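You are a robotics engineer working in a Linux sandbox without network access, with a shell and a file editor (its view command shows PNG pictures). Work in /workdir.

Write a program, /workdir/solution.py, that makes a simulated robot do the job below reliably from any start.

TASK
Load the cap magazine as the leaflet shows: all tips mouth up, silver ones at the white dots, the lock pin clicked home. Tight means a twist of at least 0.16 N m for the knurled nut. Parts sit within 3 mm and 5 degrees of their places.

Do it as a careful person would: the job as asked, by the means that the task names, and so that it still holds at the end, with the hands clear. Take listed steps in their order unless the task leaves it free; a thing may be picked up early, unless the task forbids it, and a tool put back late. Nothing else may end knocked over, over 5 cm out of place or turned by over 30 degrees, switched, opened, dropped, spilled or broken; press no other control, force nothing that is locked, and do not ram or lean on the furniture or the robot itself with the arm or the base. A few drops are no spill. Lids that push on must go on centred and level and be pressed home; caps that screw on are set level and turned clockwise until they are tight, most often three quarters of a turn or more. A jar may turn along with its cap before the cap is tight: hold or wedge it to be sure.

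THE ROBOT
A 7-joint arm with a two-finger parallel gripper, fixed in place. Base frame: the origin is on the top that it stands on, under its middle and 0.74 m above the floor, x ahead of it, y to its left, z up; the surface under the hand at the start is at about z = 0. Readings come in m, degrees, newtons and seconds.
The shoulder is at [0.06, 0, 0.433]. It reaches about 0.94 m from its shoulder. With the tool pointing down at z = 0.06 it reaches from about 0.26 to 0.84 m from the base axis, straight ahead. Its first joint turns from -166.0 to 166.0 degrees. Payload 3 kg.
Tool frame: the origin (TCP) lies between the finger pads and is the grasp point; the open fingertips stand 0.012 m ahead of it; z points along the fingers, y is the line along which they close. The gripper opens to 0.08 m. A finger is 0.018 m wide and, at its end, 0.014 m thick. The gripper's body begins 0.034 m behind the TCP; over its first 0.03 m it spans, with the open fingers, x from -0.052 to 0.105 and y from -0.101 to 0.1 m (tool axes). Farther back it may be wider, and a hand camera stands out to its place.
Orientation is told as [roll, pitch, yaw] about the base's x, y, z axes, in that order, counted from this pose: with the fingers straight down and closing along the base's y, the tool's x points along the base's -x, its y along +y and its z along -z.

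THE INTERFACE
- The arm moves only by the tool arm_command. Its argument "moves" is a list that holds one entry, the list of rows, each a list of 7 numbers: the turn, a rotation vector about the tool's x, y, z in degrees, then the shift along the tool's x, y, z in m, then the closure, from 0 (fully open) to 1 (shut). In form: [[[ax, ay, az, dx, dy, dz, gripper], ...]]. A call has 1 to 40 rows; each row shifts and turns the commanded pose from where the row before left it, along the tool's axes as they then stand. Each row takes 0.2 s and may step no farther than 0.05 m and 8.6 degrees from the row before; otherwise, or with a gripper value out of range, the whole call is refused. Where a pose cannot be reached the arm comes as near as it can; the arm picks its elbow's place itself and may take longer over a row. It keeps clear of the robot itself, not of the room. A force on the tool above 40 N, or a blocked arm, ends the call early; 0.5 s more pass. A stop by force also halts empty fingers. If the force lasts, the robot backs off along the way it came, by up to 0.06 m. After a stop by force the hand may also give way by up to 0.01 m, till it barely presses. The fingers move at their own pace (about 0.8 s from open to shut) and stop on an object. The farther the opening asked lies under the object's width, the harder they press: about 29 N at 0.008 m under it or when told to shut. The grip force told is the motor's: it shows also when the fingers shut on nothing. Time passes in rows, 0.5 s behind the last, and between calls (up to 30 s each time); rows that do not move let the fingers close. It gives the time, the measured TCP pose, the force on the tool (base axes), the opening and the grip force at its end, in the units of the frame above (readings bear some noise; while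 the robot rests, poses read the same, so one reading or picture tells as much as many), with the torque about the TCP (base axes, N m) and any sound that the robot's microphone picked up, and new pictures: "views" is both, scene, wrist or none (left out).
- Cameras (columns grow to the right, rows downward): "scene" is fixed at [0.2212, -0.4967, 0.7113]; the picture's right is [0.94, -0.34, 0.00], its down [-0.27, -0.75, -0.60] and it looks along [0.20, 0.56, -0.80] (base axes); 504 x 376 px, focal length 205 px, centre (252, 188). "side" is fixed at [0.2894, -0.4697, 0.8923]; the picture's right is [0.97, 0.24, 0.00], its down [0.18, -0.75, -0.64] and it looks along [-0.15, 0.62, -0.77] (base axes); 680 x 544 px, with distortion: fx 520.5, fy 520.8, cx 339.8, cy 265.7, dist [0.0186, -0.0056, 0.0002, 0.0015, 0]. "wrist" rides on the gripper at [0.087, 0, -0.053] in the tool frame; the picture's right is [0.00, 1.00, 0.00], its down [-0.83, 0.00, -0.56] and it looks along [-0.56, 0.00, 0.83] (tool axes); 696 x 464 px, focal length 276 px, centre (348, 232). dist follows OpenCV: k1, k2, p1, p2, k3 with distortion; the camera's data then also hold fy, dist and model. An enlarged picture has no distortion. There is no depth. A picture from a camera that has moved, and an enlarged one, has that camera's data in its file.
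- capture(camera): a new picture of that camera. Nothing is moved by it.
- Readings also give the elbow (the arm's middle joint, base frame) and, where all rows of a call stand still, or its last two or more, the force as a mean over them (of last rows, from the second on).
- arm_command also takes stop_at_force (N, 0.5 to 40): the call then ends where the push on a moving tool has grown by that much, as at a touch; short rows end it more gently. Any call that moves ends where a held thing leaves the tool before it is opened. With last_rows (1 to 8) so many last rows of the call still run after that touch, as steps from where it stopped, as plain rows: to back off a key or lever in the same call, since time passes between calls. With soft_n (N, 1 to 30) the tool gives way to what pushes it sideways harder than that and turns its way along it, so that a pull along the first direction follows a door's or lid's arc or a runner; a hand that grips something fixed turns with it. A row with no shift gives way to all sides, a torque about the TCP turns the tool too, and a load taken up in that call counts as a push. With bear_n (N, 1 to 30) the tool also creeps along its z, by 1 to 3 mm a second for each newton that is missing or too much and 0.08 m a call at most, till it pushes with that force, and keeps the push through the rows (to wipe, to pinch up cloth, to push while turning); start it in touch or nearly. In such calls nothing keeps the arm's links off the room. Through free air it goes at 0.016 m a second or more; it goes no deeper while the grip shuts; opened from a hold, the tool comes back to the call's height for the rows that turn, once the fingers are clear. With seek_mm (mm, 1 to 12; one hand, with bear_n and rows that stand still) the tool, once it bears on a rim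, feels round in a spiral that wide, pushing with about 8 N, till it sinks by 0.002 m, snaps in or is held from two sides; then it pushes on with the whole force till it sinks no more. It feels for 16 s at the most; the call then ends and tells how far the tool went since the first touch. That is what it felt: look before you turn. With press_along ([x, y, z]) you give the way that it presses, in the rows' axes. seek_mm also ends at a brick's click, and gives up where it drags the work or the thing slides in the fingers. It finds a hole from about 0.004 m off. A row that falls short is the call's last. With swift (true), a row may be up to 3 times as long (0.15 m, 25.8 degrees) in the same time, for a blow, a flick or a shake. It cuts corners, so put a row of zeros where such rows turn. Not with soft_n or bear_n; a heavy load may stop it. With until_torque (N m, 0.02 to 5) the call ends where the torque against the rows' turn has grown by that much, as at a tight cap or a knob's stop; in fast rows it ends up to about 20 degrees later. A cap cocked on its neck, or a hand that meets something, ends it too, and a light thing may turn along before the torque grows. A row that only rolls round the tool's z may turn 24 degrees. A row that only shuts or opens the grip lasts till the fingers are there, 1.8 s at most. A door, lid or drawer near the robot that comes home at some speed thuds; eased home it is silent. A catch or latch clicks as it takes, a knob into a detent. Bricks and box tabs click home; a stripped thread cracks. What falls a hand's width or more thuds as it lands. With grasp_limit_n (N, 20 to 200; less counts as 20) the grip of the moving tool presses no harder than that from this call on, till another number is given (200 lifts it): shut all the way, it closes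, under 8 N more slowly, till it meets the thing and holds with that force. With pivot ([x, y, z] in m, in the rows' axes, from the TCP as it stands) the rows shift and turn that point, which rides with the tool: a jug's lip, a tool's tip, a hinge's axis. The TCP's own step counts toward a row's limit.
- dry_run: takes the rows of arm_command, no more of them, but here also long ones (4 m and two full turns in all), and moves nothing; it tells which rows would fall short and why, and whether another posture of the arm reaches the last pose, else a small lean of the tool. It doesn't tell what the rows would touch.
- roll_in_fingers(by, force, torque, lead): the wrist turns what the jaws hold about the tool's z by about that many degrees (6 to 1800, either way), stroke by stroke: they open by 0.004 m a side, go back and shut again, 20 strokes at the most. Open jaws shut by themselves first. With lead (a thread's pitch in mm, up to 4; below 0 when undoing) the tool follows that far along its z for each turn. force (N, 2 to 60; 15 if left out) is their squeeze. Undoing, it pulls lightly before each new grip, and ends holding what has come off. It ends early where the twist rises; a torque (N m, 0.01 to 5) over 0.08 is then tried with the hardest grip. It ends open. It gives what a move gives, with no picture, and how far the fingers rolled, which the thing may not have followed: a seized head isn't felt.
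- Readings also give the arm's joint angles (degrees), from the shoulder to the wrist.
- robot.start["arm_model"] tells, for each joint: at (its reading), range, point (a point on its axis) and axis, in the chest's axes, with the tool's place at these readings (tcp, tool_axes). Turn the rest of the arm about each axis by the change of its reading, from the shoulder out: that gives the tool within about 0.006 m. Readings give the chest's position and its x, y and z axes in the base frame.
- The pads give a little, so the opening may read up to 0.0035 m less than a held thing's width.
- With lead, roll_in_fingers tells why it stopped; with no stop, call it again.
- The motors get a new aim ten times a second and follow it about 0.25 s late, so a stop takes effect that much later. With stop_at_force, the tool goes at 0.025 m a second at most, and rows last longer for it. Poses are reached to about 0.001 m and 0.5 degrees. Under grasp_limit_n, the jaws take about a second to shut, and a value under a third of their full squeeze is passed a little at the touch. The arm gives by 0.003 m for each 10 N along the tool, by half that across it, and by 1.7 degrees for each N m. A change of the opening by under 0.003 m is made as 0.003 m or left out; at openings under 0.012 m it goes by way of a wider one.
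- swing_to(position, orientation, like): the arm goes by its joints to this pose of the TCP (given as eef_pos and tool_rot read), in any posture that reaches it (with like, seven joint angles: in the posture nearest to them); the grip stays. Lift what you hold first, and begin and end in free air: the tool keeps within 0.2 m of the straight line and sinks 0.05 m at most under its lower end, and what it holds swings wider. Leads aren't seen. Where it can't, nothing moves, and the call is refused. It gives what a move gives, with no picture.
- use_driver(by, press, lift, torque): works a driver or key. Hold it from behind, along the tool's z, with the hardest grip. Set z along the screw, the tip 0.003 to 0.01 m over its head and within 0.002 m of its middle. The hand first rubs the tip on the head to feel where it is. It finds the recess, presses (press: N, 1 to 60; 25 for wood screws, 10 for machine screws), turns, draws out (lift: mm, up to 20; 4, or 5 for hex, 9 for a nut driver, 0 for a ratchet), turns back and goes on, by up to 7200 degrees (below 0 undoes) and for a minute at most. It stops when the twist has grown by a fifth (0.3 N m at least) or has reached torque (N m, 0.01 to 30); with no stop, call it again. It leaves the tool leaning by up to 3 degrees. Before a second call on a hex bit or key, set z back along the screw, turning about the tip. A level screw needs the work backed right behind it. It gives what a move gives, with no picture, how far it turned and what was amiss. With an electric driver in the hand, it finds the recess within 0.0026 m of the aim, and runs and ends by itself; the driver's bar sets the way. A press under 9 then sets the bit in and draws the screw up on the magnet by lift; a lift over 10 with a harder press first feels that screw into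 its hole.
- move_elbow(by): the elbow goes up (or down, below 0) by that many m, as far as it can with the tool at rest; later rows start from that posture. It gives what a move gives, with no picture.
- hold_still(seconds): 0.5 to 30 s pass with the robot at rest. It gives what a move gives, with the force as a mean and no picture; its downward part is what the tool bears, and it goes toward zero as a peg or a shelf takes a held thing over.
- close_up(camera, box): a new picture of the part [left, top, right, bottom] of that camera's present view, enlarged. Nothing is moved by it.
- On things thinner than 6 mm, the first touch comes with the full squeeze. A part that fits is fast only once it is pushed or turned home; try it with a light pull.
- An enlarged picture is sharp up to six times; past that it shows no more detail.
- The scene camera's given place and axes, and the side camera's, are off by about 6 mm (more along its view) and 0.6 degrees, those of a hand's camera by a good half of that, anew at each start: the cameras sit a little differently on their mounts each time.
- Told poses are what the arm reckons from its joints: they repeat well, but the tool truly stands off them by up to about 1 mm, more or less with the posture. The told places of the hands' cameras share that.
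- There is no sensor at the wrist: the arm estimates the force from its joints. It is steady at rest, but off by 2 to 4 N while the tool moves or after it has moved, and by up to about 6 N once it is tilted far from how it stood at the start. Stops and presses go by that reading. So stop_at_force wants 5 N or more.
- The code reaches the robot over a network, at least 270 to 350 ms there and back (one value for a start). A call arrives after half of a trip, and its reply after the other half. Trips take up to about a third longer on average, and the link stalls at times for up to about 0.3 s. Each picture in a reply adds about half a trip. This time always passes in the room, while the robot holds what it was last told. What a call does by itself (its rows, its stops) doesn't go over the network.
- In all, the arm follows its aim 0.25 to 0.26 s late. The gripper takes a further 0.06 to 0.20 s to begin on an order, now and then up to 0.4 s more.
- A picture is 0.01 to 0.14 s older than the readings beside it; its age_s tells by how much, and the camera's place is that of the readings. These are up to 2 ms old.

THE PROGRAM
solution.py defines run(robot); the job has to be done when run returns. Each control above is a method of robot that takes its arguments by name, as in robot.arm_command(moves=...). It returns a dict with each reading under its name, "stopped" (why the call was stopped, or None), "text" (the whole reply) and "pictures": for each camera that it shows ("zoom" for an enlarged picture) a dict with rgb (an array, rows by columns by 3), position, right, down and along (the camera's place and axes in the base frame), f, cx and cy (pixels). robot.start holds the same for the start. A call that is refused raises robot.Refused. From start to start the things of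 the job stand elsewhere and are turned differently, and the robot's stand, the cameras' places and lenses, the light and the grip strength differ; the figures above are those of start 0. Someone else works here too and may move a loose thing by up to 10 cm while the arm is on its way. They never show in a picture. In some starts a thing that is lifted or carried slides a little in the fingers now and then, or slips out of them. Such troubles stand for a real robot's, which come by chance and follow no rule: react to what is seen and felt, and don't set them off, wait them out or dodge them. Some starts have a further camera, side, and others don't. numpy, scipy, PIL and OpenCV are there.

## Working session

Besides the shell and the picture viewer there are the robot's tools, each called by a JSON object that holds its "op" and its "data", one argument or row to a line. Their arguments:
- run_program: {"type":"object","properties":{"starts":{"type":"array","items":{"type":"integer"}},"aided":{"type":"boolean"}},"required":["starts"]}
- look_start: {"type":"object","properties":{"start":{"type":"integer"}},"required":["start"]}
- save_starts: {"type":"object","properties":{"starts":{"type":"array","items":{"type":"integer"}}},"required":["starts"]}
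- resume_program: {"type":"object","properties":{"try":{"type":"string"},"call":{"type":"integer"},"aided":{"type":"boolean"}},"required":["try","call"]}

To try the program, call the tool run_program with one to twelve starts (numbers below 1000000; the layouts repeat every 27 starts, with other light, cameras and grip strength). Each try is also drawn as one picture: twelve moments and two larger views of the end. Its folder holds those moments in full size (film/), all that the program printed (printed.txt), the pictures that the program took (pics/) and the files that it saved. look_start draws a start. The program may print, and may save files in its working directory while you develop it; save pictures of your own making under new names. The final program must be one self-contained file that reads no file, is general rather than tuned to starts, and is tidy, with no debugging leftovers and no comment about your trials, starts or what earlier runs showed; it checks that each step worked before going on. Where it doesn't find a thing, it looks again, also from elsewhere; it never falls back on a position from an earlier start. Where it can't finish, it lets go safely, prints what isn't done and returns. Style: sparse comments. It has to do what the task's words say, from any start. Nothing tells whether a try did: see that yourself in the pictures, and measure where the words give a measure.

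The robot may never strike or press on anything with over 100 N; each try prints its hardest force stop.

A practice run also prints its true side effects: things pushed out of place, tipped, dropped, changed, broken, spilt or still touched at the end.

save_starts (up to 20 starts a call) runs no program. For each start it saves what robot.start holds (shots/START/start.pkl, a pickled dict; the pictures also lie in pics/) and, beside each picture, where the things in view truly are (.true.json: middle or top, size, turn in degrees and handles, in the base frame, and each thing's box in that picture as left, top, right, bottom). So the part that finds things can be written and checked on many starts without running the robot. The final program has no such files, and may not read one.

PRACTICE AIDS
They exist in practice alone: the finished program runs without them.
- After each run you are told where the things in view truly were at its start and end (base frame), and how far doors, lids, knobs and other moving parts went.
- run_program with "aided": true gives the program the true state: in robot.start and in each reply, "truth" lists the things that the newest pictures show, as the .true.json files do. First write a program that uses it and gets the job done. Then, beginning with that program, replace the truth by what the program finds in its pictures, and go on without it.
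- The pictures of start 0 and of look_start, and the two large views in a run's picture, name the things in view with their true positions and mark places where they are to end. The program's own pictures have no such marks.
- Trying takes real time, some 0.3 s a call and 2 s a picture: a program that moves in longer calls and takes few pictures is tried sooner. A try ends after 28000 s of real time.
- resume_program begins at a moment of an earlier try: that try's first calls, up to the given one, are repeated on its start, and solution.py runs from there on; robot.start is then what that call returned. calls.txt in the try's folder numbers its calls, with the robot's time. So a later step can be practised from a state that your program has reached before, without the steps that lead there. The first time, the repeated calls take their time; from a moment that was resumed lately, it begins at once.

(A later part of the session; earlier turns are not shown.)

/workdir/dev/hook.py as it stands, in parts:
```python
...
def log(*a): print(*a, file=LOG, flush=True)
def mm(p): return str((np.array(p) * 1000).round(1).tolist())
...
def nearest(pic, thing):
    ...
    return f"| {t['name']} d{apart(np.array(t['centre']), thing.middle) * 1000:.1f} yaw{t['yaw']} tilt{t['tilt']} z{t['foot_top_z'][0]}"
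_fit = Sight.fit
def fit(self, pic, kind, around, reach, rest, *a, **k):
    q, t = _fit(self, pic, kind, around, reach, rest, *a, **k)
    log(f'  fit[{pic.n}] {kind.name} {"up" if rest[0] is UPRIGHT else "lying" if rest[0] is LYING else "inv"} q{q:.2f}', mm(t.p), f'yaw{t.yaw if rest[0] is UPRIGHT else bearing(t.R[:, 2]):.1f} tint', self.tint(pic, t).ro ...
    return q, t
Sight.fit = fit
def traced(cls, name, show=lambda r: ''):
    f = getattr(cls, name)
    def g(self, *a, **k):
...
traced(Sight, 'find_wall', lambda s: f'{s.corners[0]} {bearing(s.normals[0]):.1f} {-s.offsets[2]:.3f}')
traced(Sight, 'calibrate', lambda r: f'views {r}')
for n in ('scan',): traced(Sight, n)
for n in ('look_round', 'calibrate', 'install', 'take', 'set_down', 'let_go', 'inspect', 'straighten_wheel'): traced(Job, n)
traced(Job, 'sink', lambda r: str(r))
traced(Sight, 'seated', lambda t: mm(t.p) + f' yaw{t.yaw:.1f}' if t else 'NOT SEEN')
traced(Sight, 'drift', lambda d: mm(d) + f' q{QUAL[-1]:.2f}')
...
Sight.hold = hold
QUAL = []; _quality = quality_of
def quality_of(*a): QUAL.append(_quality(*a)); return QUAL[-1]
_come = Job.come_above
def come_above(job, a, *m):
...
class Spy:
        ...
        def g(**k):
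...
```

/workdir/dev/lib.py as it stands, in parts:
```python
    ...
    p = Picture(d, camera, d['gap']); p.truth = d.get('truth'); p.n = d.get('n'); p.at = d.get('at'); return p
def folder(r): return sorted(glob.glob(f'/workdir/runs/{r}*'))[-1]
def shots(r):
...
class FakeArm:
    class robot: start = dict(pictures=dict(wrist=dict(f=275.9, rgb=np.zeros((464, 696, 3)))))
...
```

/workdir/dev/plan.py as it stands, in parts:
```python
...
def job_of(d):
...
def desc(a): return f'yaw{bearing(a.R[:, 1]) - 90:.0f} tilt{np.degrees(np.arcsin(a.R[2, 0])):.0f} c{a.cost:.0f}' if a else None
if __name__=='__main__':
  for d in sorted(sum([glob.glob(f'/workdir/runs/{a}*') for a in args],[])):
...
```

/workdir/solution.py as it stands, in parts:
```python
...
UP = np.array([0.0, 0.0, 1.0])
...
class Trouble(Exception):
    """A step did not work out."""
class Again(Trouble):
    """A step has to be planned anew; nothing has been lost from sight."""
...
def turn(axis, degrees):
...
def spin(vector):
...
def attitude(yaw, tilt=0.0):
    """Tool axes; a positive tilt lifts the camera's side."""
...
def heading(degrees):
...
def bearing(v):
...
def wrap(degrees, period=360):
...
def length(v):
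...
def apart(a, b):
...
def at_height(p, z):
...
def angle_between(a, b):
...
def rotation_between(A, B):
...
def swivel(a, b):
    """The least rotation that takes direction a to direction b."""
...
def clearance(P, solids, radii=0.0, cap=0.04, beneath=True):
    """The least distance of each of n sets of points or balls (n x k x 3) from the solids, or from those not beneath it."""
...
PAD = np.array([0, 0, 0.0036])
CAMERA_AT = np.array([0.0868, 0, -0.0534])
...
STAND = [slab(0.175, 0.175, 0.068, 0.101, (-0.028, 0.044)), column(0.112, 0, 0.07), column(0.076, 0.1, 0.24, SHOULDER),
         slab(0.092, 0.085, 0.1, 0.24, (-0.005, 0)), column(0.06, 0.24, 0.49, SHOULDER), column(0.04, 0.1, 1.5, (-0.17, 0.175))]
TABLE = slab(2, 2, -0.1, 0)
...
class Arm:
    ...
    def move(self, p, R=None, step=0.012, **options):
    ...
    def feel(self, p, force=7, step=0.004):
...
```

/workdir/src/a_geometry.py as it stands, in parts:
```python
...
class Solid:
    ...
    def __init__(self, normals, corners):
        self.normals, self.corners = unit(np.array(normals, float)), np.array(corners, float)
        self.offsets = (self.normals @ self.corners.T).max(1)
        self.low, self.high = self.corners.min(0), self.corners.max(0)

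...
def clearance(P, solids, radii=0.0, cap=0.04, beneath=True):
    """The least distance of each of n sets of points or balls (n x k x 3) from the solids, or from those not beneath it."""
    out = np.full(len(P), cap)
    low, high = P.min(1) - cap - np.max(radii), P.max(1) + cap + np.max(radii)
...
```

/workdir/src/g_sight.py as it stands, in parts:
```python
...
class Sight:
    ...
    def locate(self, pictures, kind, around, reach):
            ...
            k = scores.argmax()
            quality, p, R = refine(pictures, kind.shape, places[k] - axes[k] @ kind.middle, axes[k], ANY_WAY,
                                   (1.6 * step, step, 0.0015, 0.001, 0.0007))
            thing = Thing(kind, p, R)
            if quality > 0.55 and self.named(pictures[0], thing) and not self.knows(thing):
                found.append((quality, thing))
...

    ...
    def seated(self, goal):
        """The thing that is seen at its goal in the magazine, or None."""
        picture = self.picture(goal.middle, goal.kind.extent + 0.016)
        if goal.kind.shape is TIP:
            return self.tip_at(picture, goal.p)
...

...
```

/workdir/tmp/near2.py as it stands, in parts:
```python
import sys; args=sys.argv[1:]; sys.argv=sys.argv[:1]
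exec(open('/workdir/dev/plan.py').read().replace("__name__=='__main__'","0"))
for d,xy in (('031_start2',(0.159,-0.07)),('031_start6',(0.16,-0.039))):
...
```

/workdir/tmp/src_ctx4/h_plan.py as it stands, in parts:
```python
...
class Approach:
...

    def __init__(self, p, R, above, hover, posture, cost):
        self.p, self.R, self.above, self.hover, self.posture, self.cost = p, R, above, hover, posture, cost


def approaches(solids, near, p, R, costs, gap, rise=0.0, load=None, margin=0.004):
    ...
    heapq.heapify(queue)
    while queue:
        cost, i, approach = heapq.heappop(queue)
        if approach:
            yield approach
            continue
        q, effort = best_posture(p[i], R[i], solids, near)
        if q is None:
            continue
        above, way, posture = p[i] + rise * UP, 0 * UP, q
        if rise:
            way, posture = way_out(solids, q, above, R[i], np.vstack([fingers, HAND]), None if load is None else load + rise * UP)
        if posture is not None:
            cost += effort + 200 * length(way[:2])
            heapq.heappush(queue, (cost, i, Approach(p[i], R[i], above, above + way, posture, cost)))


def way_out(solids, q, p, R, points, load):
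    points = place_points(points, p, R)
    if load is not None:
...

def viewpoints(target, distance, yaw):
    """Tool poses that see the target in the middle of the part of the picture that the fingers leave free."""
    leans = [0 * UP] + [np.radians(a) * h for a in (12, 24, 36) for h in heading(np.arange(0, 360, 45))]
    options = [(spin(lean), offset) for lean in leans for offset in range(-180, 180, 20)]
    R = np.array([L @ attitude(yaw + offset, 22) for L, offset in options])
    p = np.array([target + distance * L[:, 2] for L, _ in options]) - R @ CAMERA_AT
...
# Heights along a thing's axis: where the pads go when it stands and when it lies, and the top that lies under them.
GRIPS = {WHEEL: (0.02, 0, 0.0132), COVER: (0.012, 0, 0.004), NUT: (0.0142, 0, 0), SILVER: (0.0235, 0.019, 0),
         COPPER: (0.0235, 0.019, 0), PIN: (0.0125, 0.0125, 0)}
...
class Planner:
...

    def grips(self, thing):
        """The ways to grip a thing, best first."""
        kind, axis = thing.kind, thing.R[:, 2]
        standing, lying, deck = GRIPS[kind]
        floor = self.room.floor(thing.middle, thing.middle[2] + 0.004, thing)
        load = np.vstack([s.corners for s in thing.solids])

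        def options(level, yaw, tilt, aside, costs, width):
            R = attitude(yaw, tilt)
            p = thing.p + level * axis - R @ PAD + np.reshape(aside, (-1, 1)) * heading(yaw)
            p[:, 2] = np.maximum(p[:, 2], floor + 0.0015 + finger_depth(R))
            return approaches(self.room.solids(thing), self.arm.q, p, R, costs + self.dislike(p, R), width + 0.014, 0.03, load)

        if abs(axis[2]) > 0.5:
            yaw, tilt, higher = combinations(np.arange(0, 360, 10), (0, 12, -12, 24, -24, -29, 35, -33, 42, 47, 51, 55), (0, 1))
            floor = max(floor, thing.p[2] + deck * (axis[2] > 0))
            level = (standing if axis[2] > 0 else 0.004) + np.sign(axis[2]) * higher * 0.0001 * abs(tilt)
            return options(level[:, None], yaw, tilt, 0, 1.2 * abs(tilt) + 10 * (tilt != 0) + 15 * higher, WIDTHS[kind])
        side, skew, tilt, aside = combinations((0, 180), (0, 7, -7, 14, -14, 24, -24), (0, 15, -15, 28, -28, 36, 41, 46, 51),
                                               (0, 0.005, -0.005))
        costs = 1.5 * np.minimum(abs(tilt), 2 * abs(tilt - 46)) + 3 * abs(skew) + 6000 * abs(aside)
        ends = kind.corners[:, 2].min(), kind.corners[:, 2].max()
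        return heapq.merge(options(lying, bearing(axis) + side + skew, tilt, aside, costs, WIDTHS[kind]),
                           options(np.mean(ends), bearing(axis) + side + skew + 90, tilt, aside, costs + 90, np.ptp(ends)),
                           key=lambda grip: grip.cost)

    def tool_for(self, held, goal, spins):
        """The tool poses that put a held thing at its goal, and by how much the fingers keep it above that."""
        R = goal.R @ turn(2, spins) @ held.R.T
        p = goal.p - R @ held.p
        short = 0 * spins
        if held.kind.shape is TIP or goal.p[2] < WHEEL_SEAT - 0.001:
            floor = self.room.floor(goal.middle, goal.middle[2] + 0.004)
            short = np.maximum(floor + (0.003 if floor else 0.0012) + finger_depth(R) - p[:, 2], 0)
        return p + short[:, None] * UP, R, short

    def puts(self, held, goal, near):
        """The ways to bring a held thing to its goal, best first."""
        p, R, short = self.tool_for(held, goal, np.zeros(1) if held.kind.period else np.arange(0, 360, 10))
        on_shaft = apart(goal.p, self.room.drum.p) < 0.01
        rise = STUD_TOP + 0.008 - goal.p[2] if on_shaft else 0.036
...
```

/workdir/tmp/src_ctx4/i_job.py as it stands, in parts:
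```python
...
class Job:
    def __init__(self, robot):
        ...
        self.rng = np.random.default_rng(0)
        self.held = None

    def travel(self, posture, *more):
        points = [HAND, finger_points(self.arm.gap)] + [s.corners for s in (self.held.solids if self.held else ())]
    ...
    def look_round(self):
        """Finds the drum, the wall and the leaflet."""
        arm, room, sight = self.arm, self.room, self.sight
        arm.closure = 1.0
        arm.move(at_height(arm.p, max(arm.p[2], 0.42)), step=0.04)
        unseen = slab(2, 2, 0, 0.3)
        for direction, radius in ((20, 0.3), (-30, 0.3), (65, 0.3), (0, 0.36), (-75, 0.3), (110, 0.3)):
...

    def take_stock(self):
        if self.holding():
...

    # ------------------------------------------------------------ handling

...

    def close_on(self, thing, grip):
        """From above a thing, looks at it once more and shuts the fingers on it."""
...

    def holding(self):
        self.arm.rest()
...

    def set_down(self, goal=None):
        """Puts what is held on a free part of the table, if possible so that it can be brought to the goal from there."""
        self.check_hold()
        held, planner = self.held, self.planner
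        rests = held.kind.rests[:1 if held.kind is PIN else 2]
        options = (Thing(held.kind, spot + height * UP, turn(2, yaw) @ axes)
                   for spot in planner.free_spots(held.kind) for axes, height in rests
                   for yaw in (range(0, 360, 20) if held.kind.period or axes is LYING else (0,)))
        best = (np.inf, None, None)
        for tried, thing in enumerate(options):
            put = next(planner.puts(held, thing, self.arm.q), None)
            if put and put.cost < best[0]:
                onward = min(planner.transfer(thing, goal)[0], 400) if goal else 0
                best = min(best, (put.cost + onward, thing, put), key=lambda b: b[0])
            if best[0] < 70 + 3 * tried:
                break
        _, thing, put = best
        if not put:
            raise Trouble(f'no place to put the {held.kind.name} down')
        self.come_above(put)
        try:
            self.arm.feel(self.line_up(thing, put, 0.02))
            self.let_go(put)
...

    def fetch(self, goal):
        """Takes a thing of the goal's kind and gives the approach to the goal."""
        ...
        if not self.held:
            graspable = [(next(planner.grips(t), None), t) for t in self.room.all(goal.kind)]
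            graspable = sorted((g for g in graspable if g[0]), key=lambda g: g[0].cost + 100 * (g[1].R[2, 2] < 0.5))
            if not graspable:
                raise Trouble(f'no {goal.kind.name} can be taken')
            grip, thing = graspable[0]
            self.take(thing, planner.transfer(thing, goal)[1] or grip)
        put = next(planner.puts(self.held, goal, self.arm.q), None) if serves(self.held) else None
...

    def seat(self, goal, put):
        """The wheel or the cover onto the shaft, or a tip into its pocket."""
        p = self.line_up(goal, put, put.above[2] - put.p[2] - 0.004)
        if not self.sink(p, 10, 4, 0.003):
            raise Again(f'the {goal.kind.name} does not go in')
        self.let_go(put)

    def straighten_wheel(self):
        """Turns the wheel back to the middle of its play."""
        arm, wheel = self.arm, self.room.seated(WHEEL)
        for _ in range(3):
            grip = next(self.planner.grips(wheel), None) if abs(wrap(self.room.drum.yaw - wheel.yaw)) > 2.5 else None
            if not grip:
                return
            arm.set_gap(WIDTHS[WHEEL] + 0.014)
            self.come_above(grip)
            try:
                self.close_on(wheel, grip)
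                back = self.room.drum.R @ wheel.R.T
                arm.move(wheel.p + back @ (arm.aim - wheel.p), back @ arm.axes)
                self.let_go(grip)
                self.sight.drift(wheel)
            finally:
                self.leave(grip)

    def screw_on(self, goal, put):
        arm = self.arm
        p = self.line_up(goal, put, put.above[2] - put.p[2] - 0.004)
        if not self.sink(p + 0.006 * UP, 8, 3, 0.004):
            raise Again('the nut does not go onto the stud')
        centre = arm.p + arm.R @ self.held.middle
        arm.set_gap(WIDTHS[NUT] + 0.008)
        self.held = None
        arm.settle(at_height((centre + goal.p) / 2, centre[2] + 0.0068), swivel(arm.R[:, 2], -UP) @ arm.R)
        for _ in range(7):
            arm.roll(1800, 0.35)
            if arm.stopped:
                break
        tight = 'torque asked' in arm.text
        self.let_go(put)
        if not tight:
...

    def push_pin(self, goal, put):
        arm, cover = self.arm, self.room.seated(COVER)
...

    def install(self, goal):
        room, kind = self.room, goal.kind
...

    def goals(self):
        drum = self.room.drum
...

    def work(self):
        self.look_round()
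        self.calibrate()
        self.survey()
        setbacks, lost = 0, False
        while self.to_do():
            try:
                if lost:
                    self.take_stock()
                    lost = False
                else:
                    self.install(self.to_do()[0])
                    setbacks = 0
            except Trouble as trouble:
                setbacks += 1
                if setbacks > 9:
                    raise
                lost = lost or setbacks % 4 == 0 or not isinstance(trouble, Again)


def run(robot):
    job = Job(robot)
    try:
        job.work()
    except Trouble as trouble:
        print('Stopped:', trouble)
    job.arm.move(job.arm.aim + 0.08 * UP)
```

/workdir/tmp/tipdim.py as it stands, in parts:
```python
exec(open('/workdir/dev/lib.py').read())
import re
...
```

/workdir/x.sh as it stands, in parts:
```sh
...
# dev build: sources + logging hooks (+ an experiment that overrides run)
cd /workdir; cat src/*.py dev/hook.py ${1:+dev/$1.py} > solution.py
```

View /workdir/start0/pics/000_side.png

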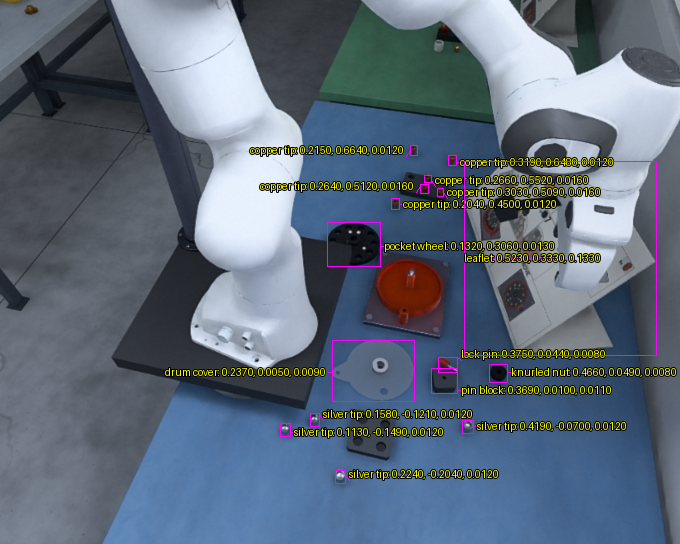

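```bash
cd /workdir && python3 - <<'EOF'
import re
s=open('src/h_plan.py').read()
s=s.replace('''    def __init__(self, p, R, above, hover, posture, cost):
        self.p, self.R, self.above, self.hover, self.posture, self.cost = p, R, above, hover, posture, cost
''','''    def __init__(self, p, R, gap, above, hover, posture, cost):
        self.p, self.R, self.gap, self.above, self.hover, self.posture, self.cost = p, R, gap, above, hover, posture, cost
''')
s=s.replace("Approach(p[i], R[i], above, above + way, posture, cost)","Approach(p[i], R[i], gap, above, above + way, posture, cost)")
s=s.replace('''    leans = [0 * UP] + [np.radians(a) * h for a in (12, 24, 36) for h in heading(np.arange(0, 360, 45))]
    options = [(spin(lean), offset) for lean in leans for offset in range(-180, 180, 20)]
''','''    options = list(itertools.product(leans(12, 24, 36), range(-180, 180, 20)))
''')
s=s.replace("NUT: (0.0142, 0, 0)","NUT: (0.0142, 0.011, 0)")
a=s.index("    def grips(self, thing):"); b=s.index("    def tool_for(self")
s=s[:a]+'''    def grips(self, thing):
        """The ways to grip a thing, best first; closer quarters are tried when the roomy ones have run out."""
        def by_cost(*streams):
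            return heapq.merge(*streams, key=lambda grip: grip.cost)

        any_tilt = np.arange(-38, 62, 3)
        if abs(thing.R[2, 2]) > 0.5:
            roomy = self.standing_grips(thing, np.arange(0, 360, 10), (0, 12, -12, 24, -24, -29, 35, -33, 42, 47, 51, 55, 58))
            close = (self.standing_grips(thing, np.arange(yaw, yaw + 40, 5), any_tilt, 0.007, 0.002) for yaw in range(0, 360, 40))
        else:
            tilts = 0, 15, -15, 28, -28, 36, 41, 46, 51
            roomy = by_cost(*(self.lying_grips(thing, ends, tilts, (0, 0.005, -0.005)) for ends in (False, True)))
            close = (self.lying_grips(thing, ends, any_tilt, aside, 0.008, 0.002)
                     for ends in (False, True) for aside in (0, 0.005, -0.005, 0.009, -0.009))
        yield from itertools.takewhile(lambda grip: grip.cost < 1000, roomy)
        yield from by_cost(*close)

    def standing_grips(self, thing, yaws, tilts, play=0.014, margin=0.004):
        level, _, deck = GRIPS[thing.kind]
        side = np.sign(thing.R[2, 2])
        axis = side * thing.R[:, 2]
        yaw, tilt, higher = combinations(yaws, tilts, (0, 1))
        R = attitude(yaw, tilt)
        level = (level if side > 0 else -0.004) + higher * 0.0001 * abs(tilt)
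        if deck:
            level = np.maximum(level, side * deck + 0.0015 + finger_depth(R) + R[:, 2] @ PAD)
        R = swivel(UP, axis) @ R
        costs = 1.2 * abs(tilt) + 10 * (tilt != 0) + 15 * higher + 150 * abs(R[:, 2, 1])
        return self.pinches(thing, thing.p + level[:, None] * axis, R, costs, WIDTHS[thing.kind] + play, margin)

    def lying_grips(self, thing, by_ends, tilts, asides, play=0.014, margin=0.004):
        axis, ends = thing.R[:, 2], thing.kind.corners[:, 2]
        side, skew, tilt, aside = combinations((0, 180), (0, 7, -7, 14, -14, 24, -24), tilts, asides)
        yaw = bearing(axis) + side + skew + 90 * by_ends
        level, width = ((ends.min() + ends.max()) / 2, np.ptp(ends)) if by_ends else (GRIPS[thing.kind][1], WIDTHS[thing.kind])
        costs = 1.5 * np.minimum(abs(tilt), 2 * abs(tilt - 46)) + 3 * abs(skew) + 6000 * abs(aside) + 90 * by_ends
        return self.pinches(thing, thing.p + level * axis + aside[:, None] * heading(yaw), attitude(yaw, tilt), costs, width + play, margin)

    def pinches(self, thing, pads, R, costs, gap, margin):
        p = pads - R @ PAD
        floor = self.room.floor(thing.middle, thing.middle[2] + 0.004, thing)
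        p[:, 2] = np.maximum(p[:, 2], floor + 0.0015 + finger_depth(R))
        return approaches(self.room.solids(thing), self.arm.q, p, R, costs + self.dislike(p, R) + 50000 * (0.004 - margin), gap, 0.03,
                          np.vstack([s.corners for s in thing.solids]), margin)

'''+s[b:]
s=s.rstrip('\n')+'''

    def parking(self, held, rests, goal):
        """Where to put a held thing down, if possible so that it can be brought to the goal from there: (thing, put)."""
        options = (Thing(held.kind, spot + height * UP, turn(2, yaw) @ axes)
                   for spot in self.free_spots(held.kind) for axes, height in rests
                   for yaw in (range(0, 360, 20) if held.kind.period or axes is not UPRIGHT else (0,)))
        best = (np.inf, None, None)
        for tried, thing in enumerate(options):
            put = next(self.puts(held, thing, self.arm.q), None)
            if put and put.cost < best[0]:
                onward = min(self.transfer(thing, goal)[0], 400) if goal else 0
                best = min(best, (put.cost + onward, thing, put), key=lambda b: b[0])
            if best[0] < 70 + 3 * tried:
                break
        return best[1:]


'''
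open('src/h_plan.py','w').write(s)

s=open('src/i_job.py').read()
s=s.replace('''        self.held = None

    def travel''','''        self.held, self.nut_tight = None, False

    def travel''',1)
s=s.replace('''        arm, room, sight = self.arm, self.room, self.sight
        arm.closure = 1.0
''','''        arm, room, sight = self.arm, self.room, self.sight
        room.furniture, room.fixed, room.loose = [*STAND, TABLE], [], []
        arm.closure = 1.0
''',1)
a=s.index("    def take_stock(self):"); b=s.index("    # ------------------------------------------------------------ handling")
s=s[:a]+'''    def study(self, kind, place, reach):
        """Looks at a place from three sides for a thing that may lie any way, and enters it; True if there is one."""
        p, R, costs = viewpoints(place, 0.24 + reach, bearing(self.arm.R[:, 1]) - 90)
        rays = p + R @ CAMERA_AT - place
        free = clearance(place + rays[:, None] * np.linspace(0.2, 1, 17)[:, None], self.room.solids())
        costs = 0.3 * costs + 5000 * np.maximum(0.02 - free, 0)
        pictures = []
        for _ in range(3):
            self.stand_at(p, R, costs)
            pictures.append(self.sight.picture(place, kind.extent + reach + 0.01))
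            costs = costs + 4 * np.maximum(36 - angle_between(rays, pictures[-1].eye - place), 0)
        thing = self.sight.locate(pictures, kind, place, reach)
        if thing:
            self.sight.add(thing)
        return thing is not None

    def search(self, kind, lost_at):
        """Looks where a glance from above may miss a thing: on and beside the other things."""
        room, drum = self.room, self.room.drum
        places = [(t.middle, 0.025 if t.kind is CLUTTER else 0.07) for t in room.all(CLUTTER, WHEEL, COVER, *BLOCKS)]
        places += [(drum.middle, 0.07), (at_height(lost_at, 0.012), 0.05)]
        places += [(drum.p + drum.R @ (x, y, 0.02), 0.055) for x in (-0.07, 0.07) for y in (-0.055, 0.055)]
        for place, reach in sorted(places, key=lambda spot: apart(spot[0], lost_at) + 2 * spot[1]):
            if kind not in room.missing():
                break
            self.study(kind, place, reach)

    def take_stock(self):
        """Finds everything anew; what has moved may have fallen, and gets a closer look."""
        room, lost_at = self.room, self.arm.p
        if self.holding():
            self.set_down()
        self.arm.set_gap(0)
        before = list(room.loose)
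        self.inspect()
        room.loose = [t for t in room.loose if t not in before]
        self.survey()
        for block in before:
            if block.kind in BLOCKS and not room.all(block.kind):
                self.sight.add(block)
                self.stand_at(*viewpoints(block.middle, 0.35, room.drum.yaw + 90))
                self.sight.scan()
        moved = [t for t in room.all(*WANTED)
                 if not t.in_a_hole and not any(b.kind is t.kind and length(b.middle - t.middle) < 0.006 for b in before)]
        room.loose = [t for t in room.loose if t not in moved]
        doubted = [t for t in moved if not self.study(t.kind, t.middle, 0.025)]
        for goal in self.to_do()[:1]:
            self.search(goal.kind, lost_at)
        for thing in doubted:
            if thing.kind in room.missing():
                self.sight.add(thing)

'''+s[b:]
a=s.index("    def close_on(self"); b=s.index("    def holding(self")
s=s[:a]+'''    def pinch(self, thing, grip, p, R):
        """Lowers the fingers round a thing and shuts them on it."""
        arm, width = self.arm, grip_width(gripped(thing, grip.p, grip.R))
        arm.settle(p + 0.024 * UP, R)
        if arm.feel(arm.aim - 0.024 * UP) or arm.p[2] < p[2] + 0.003:
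            arm.set_gap(0)
            arm.rest()
            if width - 0.004 < arm.gap < width + 0.002:
                return
            arm.set_gap(grip.gap)
        self.planner.refused.append((grip.p, grip.R))
        raise Trouble(f'the {thing.kind.name} was not gripped well')

    def take(self, thing, grip):
        arm = self.arm
        arm.set_gap(grip.gap)
        self.come_above(grip)
        try:
            seen = self.sight.confirm(thing)
            if not seen:
                self.room.loose.remove(thing)
                raise Trouble(f'the {thing.kind.name} is no longer where it was')
            twist = seen.R @ thing.R.T
            p, R = seen.p + twist @ (grip.p - thing.p), twist @ grip.R
            thing.p, thing.R = seen.p, seen.R
            if length(p - grip.p) > 0.008 or rotation_between(R, grip.R) > 8:
                raise Again(f'the {thing.kind.name} has shifted')
            self.room.loose.remove(thing)
            self.pinch(thing, grip, p, R)
            self.held = gripped(thing, arm.p, arm.R)
        finally:
            self.leave(grip)
        self.check_hold()

'''+s[b:]
a=s.index("    def set_down(self"); b=s.index("    def fetch(self")
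s=s[:a]+'''    def set_down(self, goal=None):
        """Puts what is held on a free part of the table; if it can't be turned to rest there, it is left to topple."""
        self.check_hold()
        kind, pitch = self.held.kind, angle_between(self.held.R[:, 2], -UP)
        aslant = [[(axes, -(kind.corners @ axes[2]).min())] for axes in turn(1, [max(pitch - 42, 0), pitch])]
        for rests in (kind.rests, *aslant):
            thing, put = self.planner.parking(self.held, rests, goal if rests is kind.rests else None)
            if put:
                break
        else:
            raise Trouble(f'no place to put the {kind.name} down')
        self.come_above(put)
        try:
            self.arm.feel(self.line_up(thing, put, 0.02))
            self.let_go(put)
        finally:
            self.leave(put)
        if rests is not kind.rests:
            raise Trouble(f'the {kind.name} has to be found again')
        self.room.loose.append(thing)

'''+s[b:]
s=s.replace('''            graspable = [(next(planner.grips(t), None), t) for t in self.room.all(goal.kind)]
            graspable = sorted((g for g in graspable if g[0]), key=lambda g: g[0].cost + 100 * (g[1].R[2, 2] < 0.5))
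            if not graspable:
                raise Trouble(f'no {goal.kind.name} can be taken')
            grip, thing = graspable[0]
''','''            graspable = [(grip, t) for t in self.room.all(goal.kind) for grip in itertools.islice(planner.grips(t), 1)]
            if not graspable:
                raise Trouble(f'no {goal.kind.name} can be taken')
            grip, thing = min(graspable, key=lambda g: g[0].cost + 100 * (g[1].R[2, 2] < 0.5) - 500 * self.room.on_drum(g[1]))
''')
a=s.index("    def seat(self"); b=s.index("    def push_pin(self")
s=s[:a]+'''    def seat(self, goal, put):
        """The wheel or the cover onto the shaft, a tip into its pocket, or the nut onto the end of the stud."""
        p = self.line_up(goal, put, put.above[2] - put.p[2] - 0.004)
        if not (self.sink(p + 0.006 * UP, 8, 3, 0.004) if goal.kind is NUT else self.sink(p, 10, 4, 0.003)):
            raise Again(f'the {goal.kind.name} does not go in')
        self.let_go(put)

    def straighten(self, part):
        """Pinches a tip upright in its pocket, or turns the wheel to the middle of its play."""
        arm, wheel = self.arm, self.room.seated(WHEEL)
        part.p = min(self.goals(), key=lambda goal: length(goal.p - part.p)).p
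        for grip in itertools.islice(self.planner.grips(part), 1):
            arm.set_gap(grip.gap)
            drift = self.come_above(grip, wheel)
            try:
                self.pinch(part, grip, grip.p + drift, grip.R)
                if part is wheel:
                    back, axle = self.room.drum.R @ wheel.R.T, wheel.p + drift
                    arm.move(axle + back @ (arm.aim - axle), back @ arm.axes)
                self.let_go(grip)
                self.sight.drift(wheel)
            finally:
                self.leave(grip)

    def check_wheel(self):
        """Makes sure that each pocket holds its tip, that none leans and that the wheel stands straight."""
        room = self.room
        for _ in range(3):
            self.inspect()
            if self.to_do()[0].kind is not COVER:
                raise Trouble('a pocket is not filled as it should be')
            wheel, tips = room.seated(WHEEL), [t for t in room.fixed if t.kind.shape is TIP]
            offsets = np.array([min((t.p - goal.p for goal in self.goals()), key=length) for t in tips])
            askew = [t for t, off in zip(tips, offsets - np.median(offsets, 0)) if length(off) > 0.0009]
            askew += [wheel] * int(abs(wrap(room.drum.yaw - wheel.yaw)) > 2.5)
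            if not askew:
                break
            for part in askew:
                self.straighten(part)

    def tighten(self):
        """Rolls the nut down the stud until it is seen on its seat and holds against a twist."""
        arm, room, nut = self.arm, self.room, self.room.seated(NUT)
        R = attitude(np.arange(0, 360, 10))
        p = np.tile(nut.p + 0.0195 * UP, (len(R), 1))
        grip = next(approaches(room.solids(nut), arm.q, p, R, self.planner.dislike(p, R) + np.zeros(len(R)), 0.044, 0.03), None)
        if not grip:
            raise Trouble('the nut is out of reach')
        arm.set_gap(grip.gap)
        drift = self.come_above(grip, room.seated(COVER))
        try:
            jammed = False
            for _ in range(14):
                height = self.sight.nut_height(nut.p + drift)
                if height is None:
                    room.fixed.remove(nut)
                    raise Trouble('the nut is not on the stud')
                level, p = swivel(arm.axes[:, 2], -UP) @ arm.axes, grip.p + drift + max(height, 0) * UP
                arm.move(at_height(p, arm.aim[2]), level)
                if not arm.feel(p):
                    raise Trouble('the fingers met something beside the nut')
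                arm.settle(p, level)
                if height < 0.0015 and arm.holds_twist():
                    self.nut_tight = True
                    return
                jammed = arm.roll(-240 if jammed and height > 0.003 else 600)
                arm.set_gap(grip.gap)
                arm.rest()
            raise Trouble('the nut does not get tight')
        finally:
            arm.set_gap(grip.gap)
            self.leave(grip)

'''+s[b:]
a=s.index("    def install(self"); b=s.index("    def goals(self")
s=s[:a]+'''    def prepare(self, kind):
        """What has to be so before a part of this kind is fetched."""
        for stray in [t for t in self.room.all(*WANTED) if t.kind is not kind and self.room.on_drum(t)]:
            for grip in itertools.islice(self.planner.grips(stray), 1):
                self.take(stray, grip)
                self.set_down()
        if kind is COVER:
            self.check_wheel()
        if kind is PIN and not self.nut_tight:
            self.tighten()

    def install(self, goal):
        room, kind = self.room, goal.kind
        if not self.held:
            self.prepare(kind)
        put = self.fetch(goal)
        drift = self.come_above(put, room.seated(COVER) or room.seated(WHEEL) or room.drum)
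        goal = self.to_do()[0]
        try:
            (self.push_pin if kind is PIN else self.seat)(goal.moved(drift, UPRIGHT), put)
            seen = self.sight.seated(goal.moved(drift, UPRIGHT))
        finally:
            self.leave(put)
        if not seen or seen.kind is not kind:
            raise Trouble(f'the {kind.name} is not seen in its place')
        room.fixed.append(Thing(kind, goal.p, seen.R))
        if kind.shape is TIP and angle_between(put.R[:, 2], -UP) > 18:
            self.straighten(room.fixed[-1])

'''+s[b:]
a=s.index("    def work(self")
s=s[:a]+'''    def work(self):
        setbacks, begun, lost = [], False, False
        while not begun or self.to_do():
            try:
                if not begun:
                    self.look_round()
                    self.calibrate()
                    self.survey()
                    begun = True
                elif lost:
                    self.take_stock()
                    lost = False
                else:
                    self.install(self.to_do()[0])
            except (Trouble, self.arm.robot.Refused) as trouble:
                setbacks.append(len(self.to_do()) if begun else None)
                at_this_step = setbacks.count(setbacks[-1])
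                if at_this_step > 14:
                    raise Trouble(trouble)
                lost = begun and (lost or at_this_step % 4 == 0 or not isinstance(trouble, Again))

    def withdraw(self):
        """Leaves the hand empty and clear of the things."""
        arm = self.arm
        if self.holding():
            try:
                self.set_down()
            except Trouble:
                if self.held:
                    arm.feel(at_height(arm.aim, 0.01))
                    arm.set_gap(arm.gap + 0.009)
        arm.move(arm.aim + 0.08 * UP, stop_at_force=15)


def run(robot):
    job = Job(robot)
    try:
        job.work()
    except Trouble as trouble:
        left = [goal.kind.name for goal in job.to_do()] if job.room.drum else ['everything']
        print(f'Stopped: {trouble}. Still to be fitted: {", ".join(left)}.', '' if job.nut_tight else 'The nut is not tightened.')
    job.withdraw()
'''
open('src/i_job.py','w').write(s)

s=open('src/g_sight.py').read()
s=s.replace('''        picture = self.picture(goal.middle, goal.kind.extent + 0.016)
        if goal.kind.shape is TIP:''','''        if goal.kind is NUT:
            return None if self.nut_height(goal.p) is None else goal
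        picture = self.picture(goal.middle, goal.kind.extent + 0.016)
        if goal.kind.shape is TIP:''')
s=s.replace('''            quality, p, R = refine(pictures, kind.shape, places[k] - axes[k] @ kind.middle, axes[k], ANY_WAY,
                                   (1.6 * step, step, 0.0015, 0.001, 0.0007))
            thing = Thing(kind, p, R)
''','''            _, p, R = refine(pictures, kind.shape, places[k] - axes[k] @ kind.middle, axes[k], ANY_WAY, (1.6 * step, step, 0.0015, 0.001))
            quality = np.mean([refine([picture], kind.shape, p, R, SLIDING, (0.001, 0.0007))[0] for picture in pictures])
            thing = Thing(kind, p, R)
''')
open('src/g_sight.py','w').write(s)

s=open('dev/hook.py').read()
a=s.index("_fit = Sight.fit"); b=s.index("def traced(")
s=s[:a]+'''_fit = Sight.fit
def fit(self, pic, kind, around, reach, axes=UPRIGHT, *a, **k):
    q, t = _fit(self, pic, kind, around, reach, axes, *a, **k)
    up = abs(t.R[2, 2]) > 0.5
    log(f'  fit[{pic.n}] {kind.name} pitch{angle_between(t.R[:, 2], UP):.0f} q{q:.2f}', mm(t.p), f'yaw{t.yaw if up else bearing(t.R[:, 2]):.1f} tint', self.tint(pic, t).round(2), nearest(pic, t))
    return q, t
Sight.fit = fit
'''+s[b:]
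s=s.replace("for n in ('look_round', 'calibrate', 'install', 'take', 'set_down', 'let_go', 'inspect', 'straighten_wheel'): traced(Job, n)",
"""for n in ('look_round', 'calibrate', 'install', 'take', 'set_down', 'let_go', 'inspect', 'straighten', 'tighten', 'take_stock', 'study', 'search', 'withdraw'): traced(Job, n)
traced(Sight, 'locate', lambda t: f'{t.kind.name} {mm(t.p)} axis {t.R[:, 2].round(2)} q {np.round(QUAL[-22:], 2)}' if t else f'NOTHING q {np.round(QUAL[-16:], 2)}')
traced(Sight, 'nut_height', lambda h: f'{h} q{QUAL[-1]:.2f}')
traced(Arm, 'roll', str); traced(Arm, 'holds_twist', str)""")
s=s.replace("traced(Sight, 'calibrate', lambda r: f'views {r}')","traced(Sight, 'calibrate', lambda r: f'views {r} q {np.round(QUAL[-14:], 2)}')")
s=s.replace("""traced(Sight, 'seated', lambda t: mm(t.p) + f' yaw{t.yaw:.1f}' if t else 'NOT SEEN')""","""traced(Sight, 'seated', lambda t: (mm(t.p) + f' yaw{t.yaw:.1f}' if t else 'NOT SEEN') + f' q{QUAL[-1]:.2f}')""")
s=s.replace('''QUAL = []; _quality = quality_of
def quality_of(*a): QUAL.append(_quality(*a)); return QUAL[-1]
''','''QUAL = []; _refine = refine
def refine(*a):
    r = _refine(*a); QUAL.append(r[0]); return r
''')
open('dev/hook.py','w').write(s)
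s=open('dev/lib.py').read()
s=s.replace("def folder(r): return sorted(glob.glob(f'/workdir/runs/{r}*'))[-1]","def folder(r): return (glob.glob(f'/workdir/runs/{r}') or sorted(glob.glob(f'/workdir/runs/{r}*')))[-1]")
open('dev/lib.py','w').write(s)
EOF
./x.sh && python3 -c "import ast;ast.parse(open('solution.py').read())" && time python3 dev/plan.py 031_start2 031_start6 031_start0
```

```text
031_start0
   wheel[0.13, 0.31] 78 yaw-70 tilt0 c39 -> yaw-114 tilt0 c39 4s
   silver tip[0.11, -0.15] 154 yaw-80 tilt42 c102 -> yaw-240 tilt42 c29 8s
   silver tip[0.16, -0.12] 188 yaw-10 tilt42 c106 -> yaw80 tilt42 c60 14s
   copper tip[0.32, 0.65] 77 yaw70 tilt0 c15 -> yaw-210 tilt0 c61 5s
   copper tip[0.22, 0.66] 74 yaw70 tilt0 c16 -> yaw-200 tilt0 c58 5s
   pin[0.37, 0.04] 257 yaw-229 tilt28 c214 -> yaw-170 tilt-62 c43 7s
031_start2
   silver tip[0.16, -0.07] 285 yaw0 tilt49 c240 -> yaw-230 tilt49 c21 9s
   copper tip[0.31, 0.79] 125 yaw70 tilt-24 c72 -> yaw-210 tilt-24 c53 5s
   pin[0.39, 0.2] inf yaw-214 tilt15 c142 -> None 12s
031_start24
   copper tip[0.21, 0.78] 95 yaw80 tilt-12 c47 -> yaw-20 tilt-12 c49 4s
   pin[0.38, 0.3] inf yaw-178 tilt0 c111 -> None 12s
031_start6
   silver tip[0.2, -0.04] 108 yaw-180 tilt-12 c75 -> yaw-180 tilt-12 c32 8s
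   silver tip[0.16, -0.08] 180 yaw10 tilt47 c130 -> yaw-240 tilt47 c26 7s
   silver tip[0.16, -0.04] 183 yaw0 tilt58 c130 -> yaw-230 tilt58 c29 4s
   pin[0.38, 0.19] 153 yaw26 tilt36 c121 -> yaw-260 tilt-54 c32 2s
real	5m48.166s
user	9m45.686s
sys	0m16.781s
```

```bash
cd /workdir && cat > tmp/prof.py <<'EOF'
import sys; sys.argv=sys.argv[:1]
exec(open('/workdir/dev/plan.py').read().replace("__name__=='__main__'","0"))
import cProfile,pstats
job=job_of('/workdir/runs/031_start0'); room=job.room; pl=job.planner
def go():
    for g in job.goals()[:8]:
        t0=time.time()
        gs=sorted([x for x in [(next(pl.grips(t),None),t) for t in room.all(g.kind)] if x[0]],key=lambda x:x[0].cost+100*(x[1].R[2,2]<.5))
        t1=time.time()
        c,grip=pl.transfer(gs[0][1],g); t=gs[0][1]
        print(g.kind.name,round(t1-t0,1),round(time.time()-t1,1))
        room.loose.remove(t); room.fixed.append(g)
cProfile.run('go()','/tmp/p.out'); pstats.Stats('/tmp/p.out').sort_stats('tottime').print_stats(8)
print(HAND.shape,FINGER.shape)
EOF
OMP_NUM_THREADS=1 OPENBLAS_NUM_THREADS=1 python3 tmp/prof.py | cut -c1-150
```

```text
wheel 1.0 2.9
silver tip 3.8 2.0
silver tip 3.1 2.6
silver tip 1.6 1.9
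silver tip 0.7 4.9
copper tip 4.4 2.0
copper tip 3.5 3.2
copper tip 2.9 3.0
Thu Dec 24 16:28:53 2026    /tmp/p.out

         8899924 function calls in 43.585 seconds

   Ordered by: internal time
   List reduced from 186 to 8 due to restriction <8>

   ncalls  tottime  percall  cumtime  percall filename:lineno(function)
  2072847   18.694    0.000   18.694    0.000 {method 'reduce' of 'numpy.ufunc' objects}
   183966   11.529    0.000   15.254    0.000 /workdir/src/a_geometry.py:105(distance)
    23526    4.987    0.000   35.568    0.002 /workdir/src/a_geometry.py:126(clearance)
     2831    1.254    0.000   23.749    0.008 /workdir/src/h_plan.py:39(way_out)
    43535    1.129    0.000    1.191    0.000 /workdir/src/b_robot.py:54(place_points)
     5694    0.930    0.000    5.789    0.001 /workdir/src/b_robot.py:99(arm_clearance)
     5696    0.855    0.000    2.345    0.000 /workdir/src/b_robot.py:73(postures)
    85563    0.647    0.000    0.710    0.000 /workdir/src/a_geometry.py:30(turn)


(376, 3) (66, 3)
```

```bash
cd /workdir && python3 - <<'EOF'
s=open('src/a_geometry.py').read()
a=s.index("    out = np.full(len(P), cap)")
s=s[:a]+'''    out, Q = np.full(len(P), cap), np.ascontiguousarray(np.moveaxis(P, 2, 0), np.float32)
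    low, high = Q.min(2) - cap - np.max(radii), Q.max(2) + cap + np.max(radii)
    if not beneath:
        low[2] += cap - 0.0005
    bounds = np.reshape([(s.low, s.high) for s in solids], (-1, 2, 3, 1))
    near = ((low < bounds[:, 1]) & (high > bounds[:, 0])).all(1)
    for k in np.nonzero(near.any(1))[0]:
        d = solids[k].distance(Q[:, near[k]].reshape(3, -1).T).reshape(-1, P.shape[1]) - radii
        out[near[k]] = np.minimum(out[near[k]], d.min(1))
    return out


'''
s=s.replace('''        self.normals, self.corners = unit(np.array(normals, float)), np.array(corners, float)
        self.offsets = (self.normals @ self.corners.T).max(1)''','''        self.normals, self.corners = unit(np.array(normals, np.float32)), np.array(corners, float)
        self.offsets = (self.normals @ self.corners.T).max(1).astype(np.float32)''')
open('src/a_geometry.py','w').write(s)
EOF
OMP_NUM_THREADS=1 OPENBLAS_NUM_THREADS=1 python3 tmp/prof.py | cut -c1-150;  python3 tmp/prof.py | head -11 | tail -1
```

```text
wheel 0.5 1.6
silver tip 2.3 1.2
silver tip 1.8 1.5
silver tip 0.9 1.1
silver tip 0.4 2.6
copper tip 2.4 1.1
copper tip 1.9 1.8
copper tip 1.5 1.7
Thu Dec 24 16:29:32 2026    /tmp/p.out

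         5382538 function calls in 24.291 seconds

   Ordered by: internal time
   List reduced from 187 to 8 due to restriction <8>

   ncalls  tottime  percall  cumtime  percall filename:lineno(function)
   183966    6.504    0.000    8.569    0.000 /workdir/src/a_geometry.py:105(distance)
   600831    4.308    0.000    4.308    0.000 {method 'reduce' of 'numpy.ufunc' objects}
    23526    3.014    0.000   15.175    0.001 /workdir/src/a_geometry.py:126(clearance)
     2831    1.464    0.001   11.362    0.004 /workdir/src/h_plan.py:39(way_out)
    43535    1.357    0.000    1.427    0.000 /workdir/src/b_robot.py:54(place_points)
     5696    1.002    0.000    2.703    0.000 /workdir/src/b_robot.py:73(postures)
     5694    0.985    0.000    4.845    0.001 /workdir/src/b_robot.py:99(arm_clearance)
   390048    0.764    0.000    0.764    0.000 {method 'reshape' of 'numpy.ndarray' objects}


(376, 3) (66, 3)
         5382538 function calls in 21.229 seconds
```

```bash
cd /workdir && python3 - <<'EOF'
s=open('src/h_plan.py').read()
a=s.index("    while queue:"); b=s.index("def way_out(")
s=s[:a]+'''    while queue:
        cost, i, found = heapq.heappop(queue)
        if found is None:
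            q, effort = best_posture(p[i], R[i], solids, near)
            if q is not None:
                heapq.heappush(queue, (cost + effort, i, q))
        elif isinstance(found, Approach):
            yield found
        else:
            above, way, posture = p[i] + rise * UP, 0 * UP, found
            if rise:
                way, posture = way_out(solids, found, above, R[i], np.vstack([fingers, HAND]), None if load is None else load + rise * UP)
            if posture is not None:
                cost += 200 * length(way[:2])
                heapq.heappush(queue, (cost, i, Approach(p[i], R[i], gap, above, above + way, posture, cost)))


'''+s[b:]
open('src/h_plan.py','w').write(s)
EOF
OMP_NUM_THREADS=1 OPENBLAS_NUM_THREADS=1 python3 tmp/prof.py | cut -c1-150 | head -11; ./x.sh
```

```text
wheel 0.3 1.0
silver tip 1.1 0.7
silver tip 1.2 0.7
silver tip 0.8 0.8
silver tip 0.4 2.2
copper tip 1.6 0.6
copper tip 1.2 1.1
copper tip 0.8 0.9
Thu Dec 24 16:30:22 2026    /tmp/p.out

         2770028 function calls in 15.275 seconds
```

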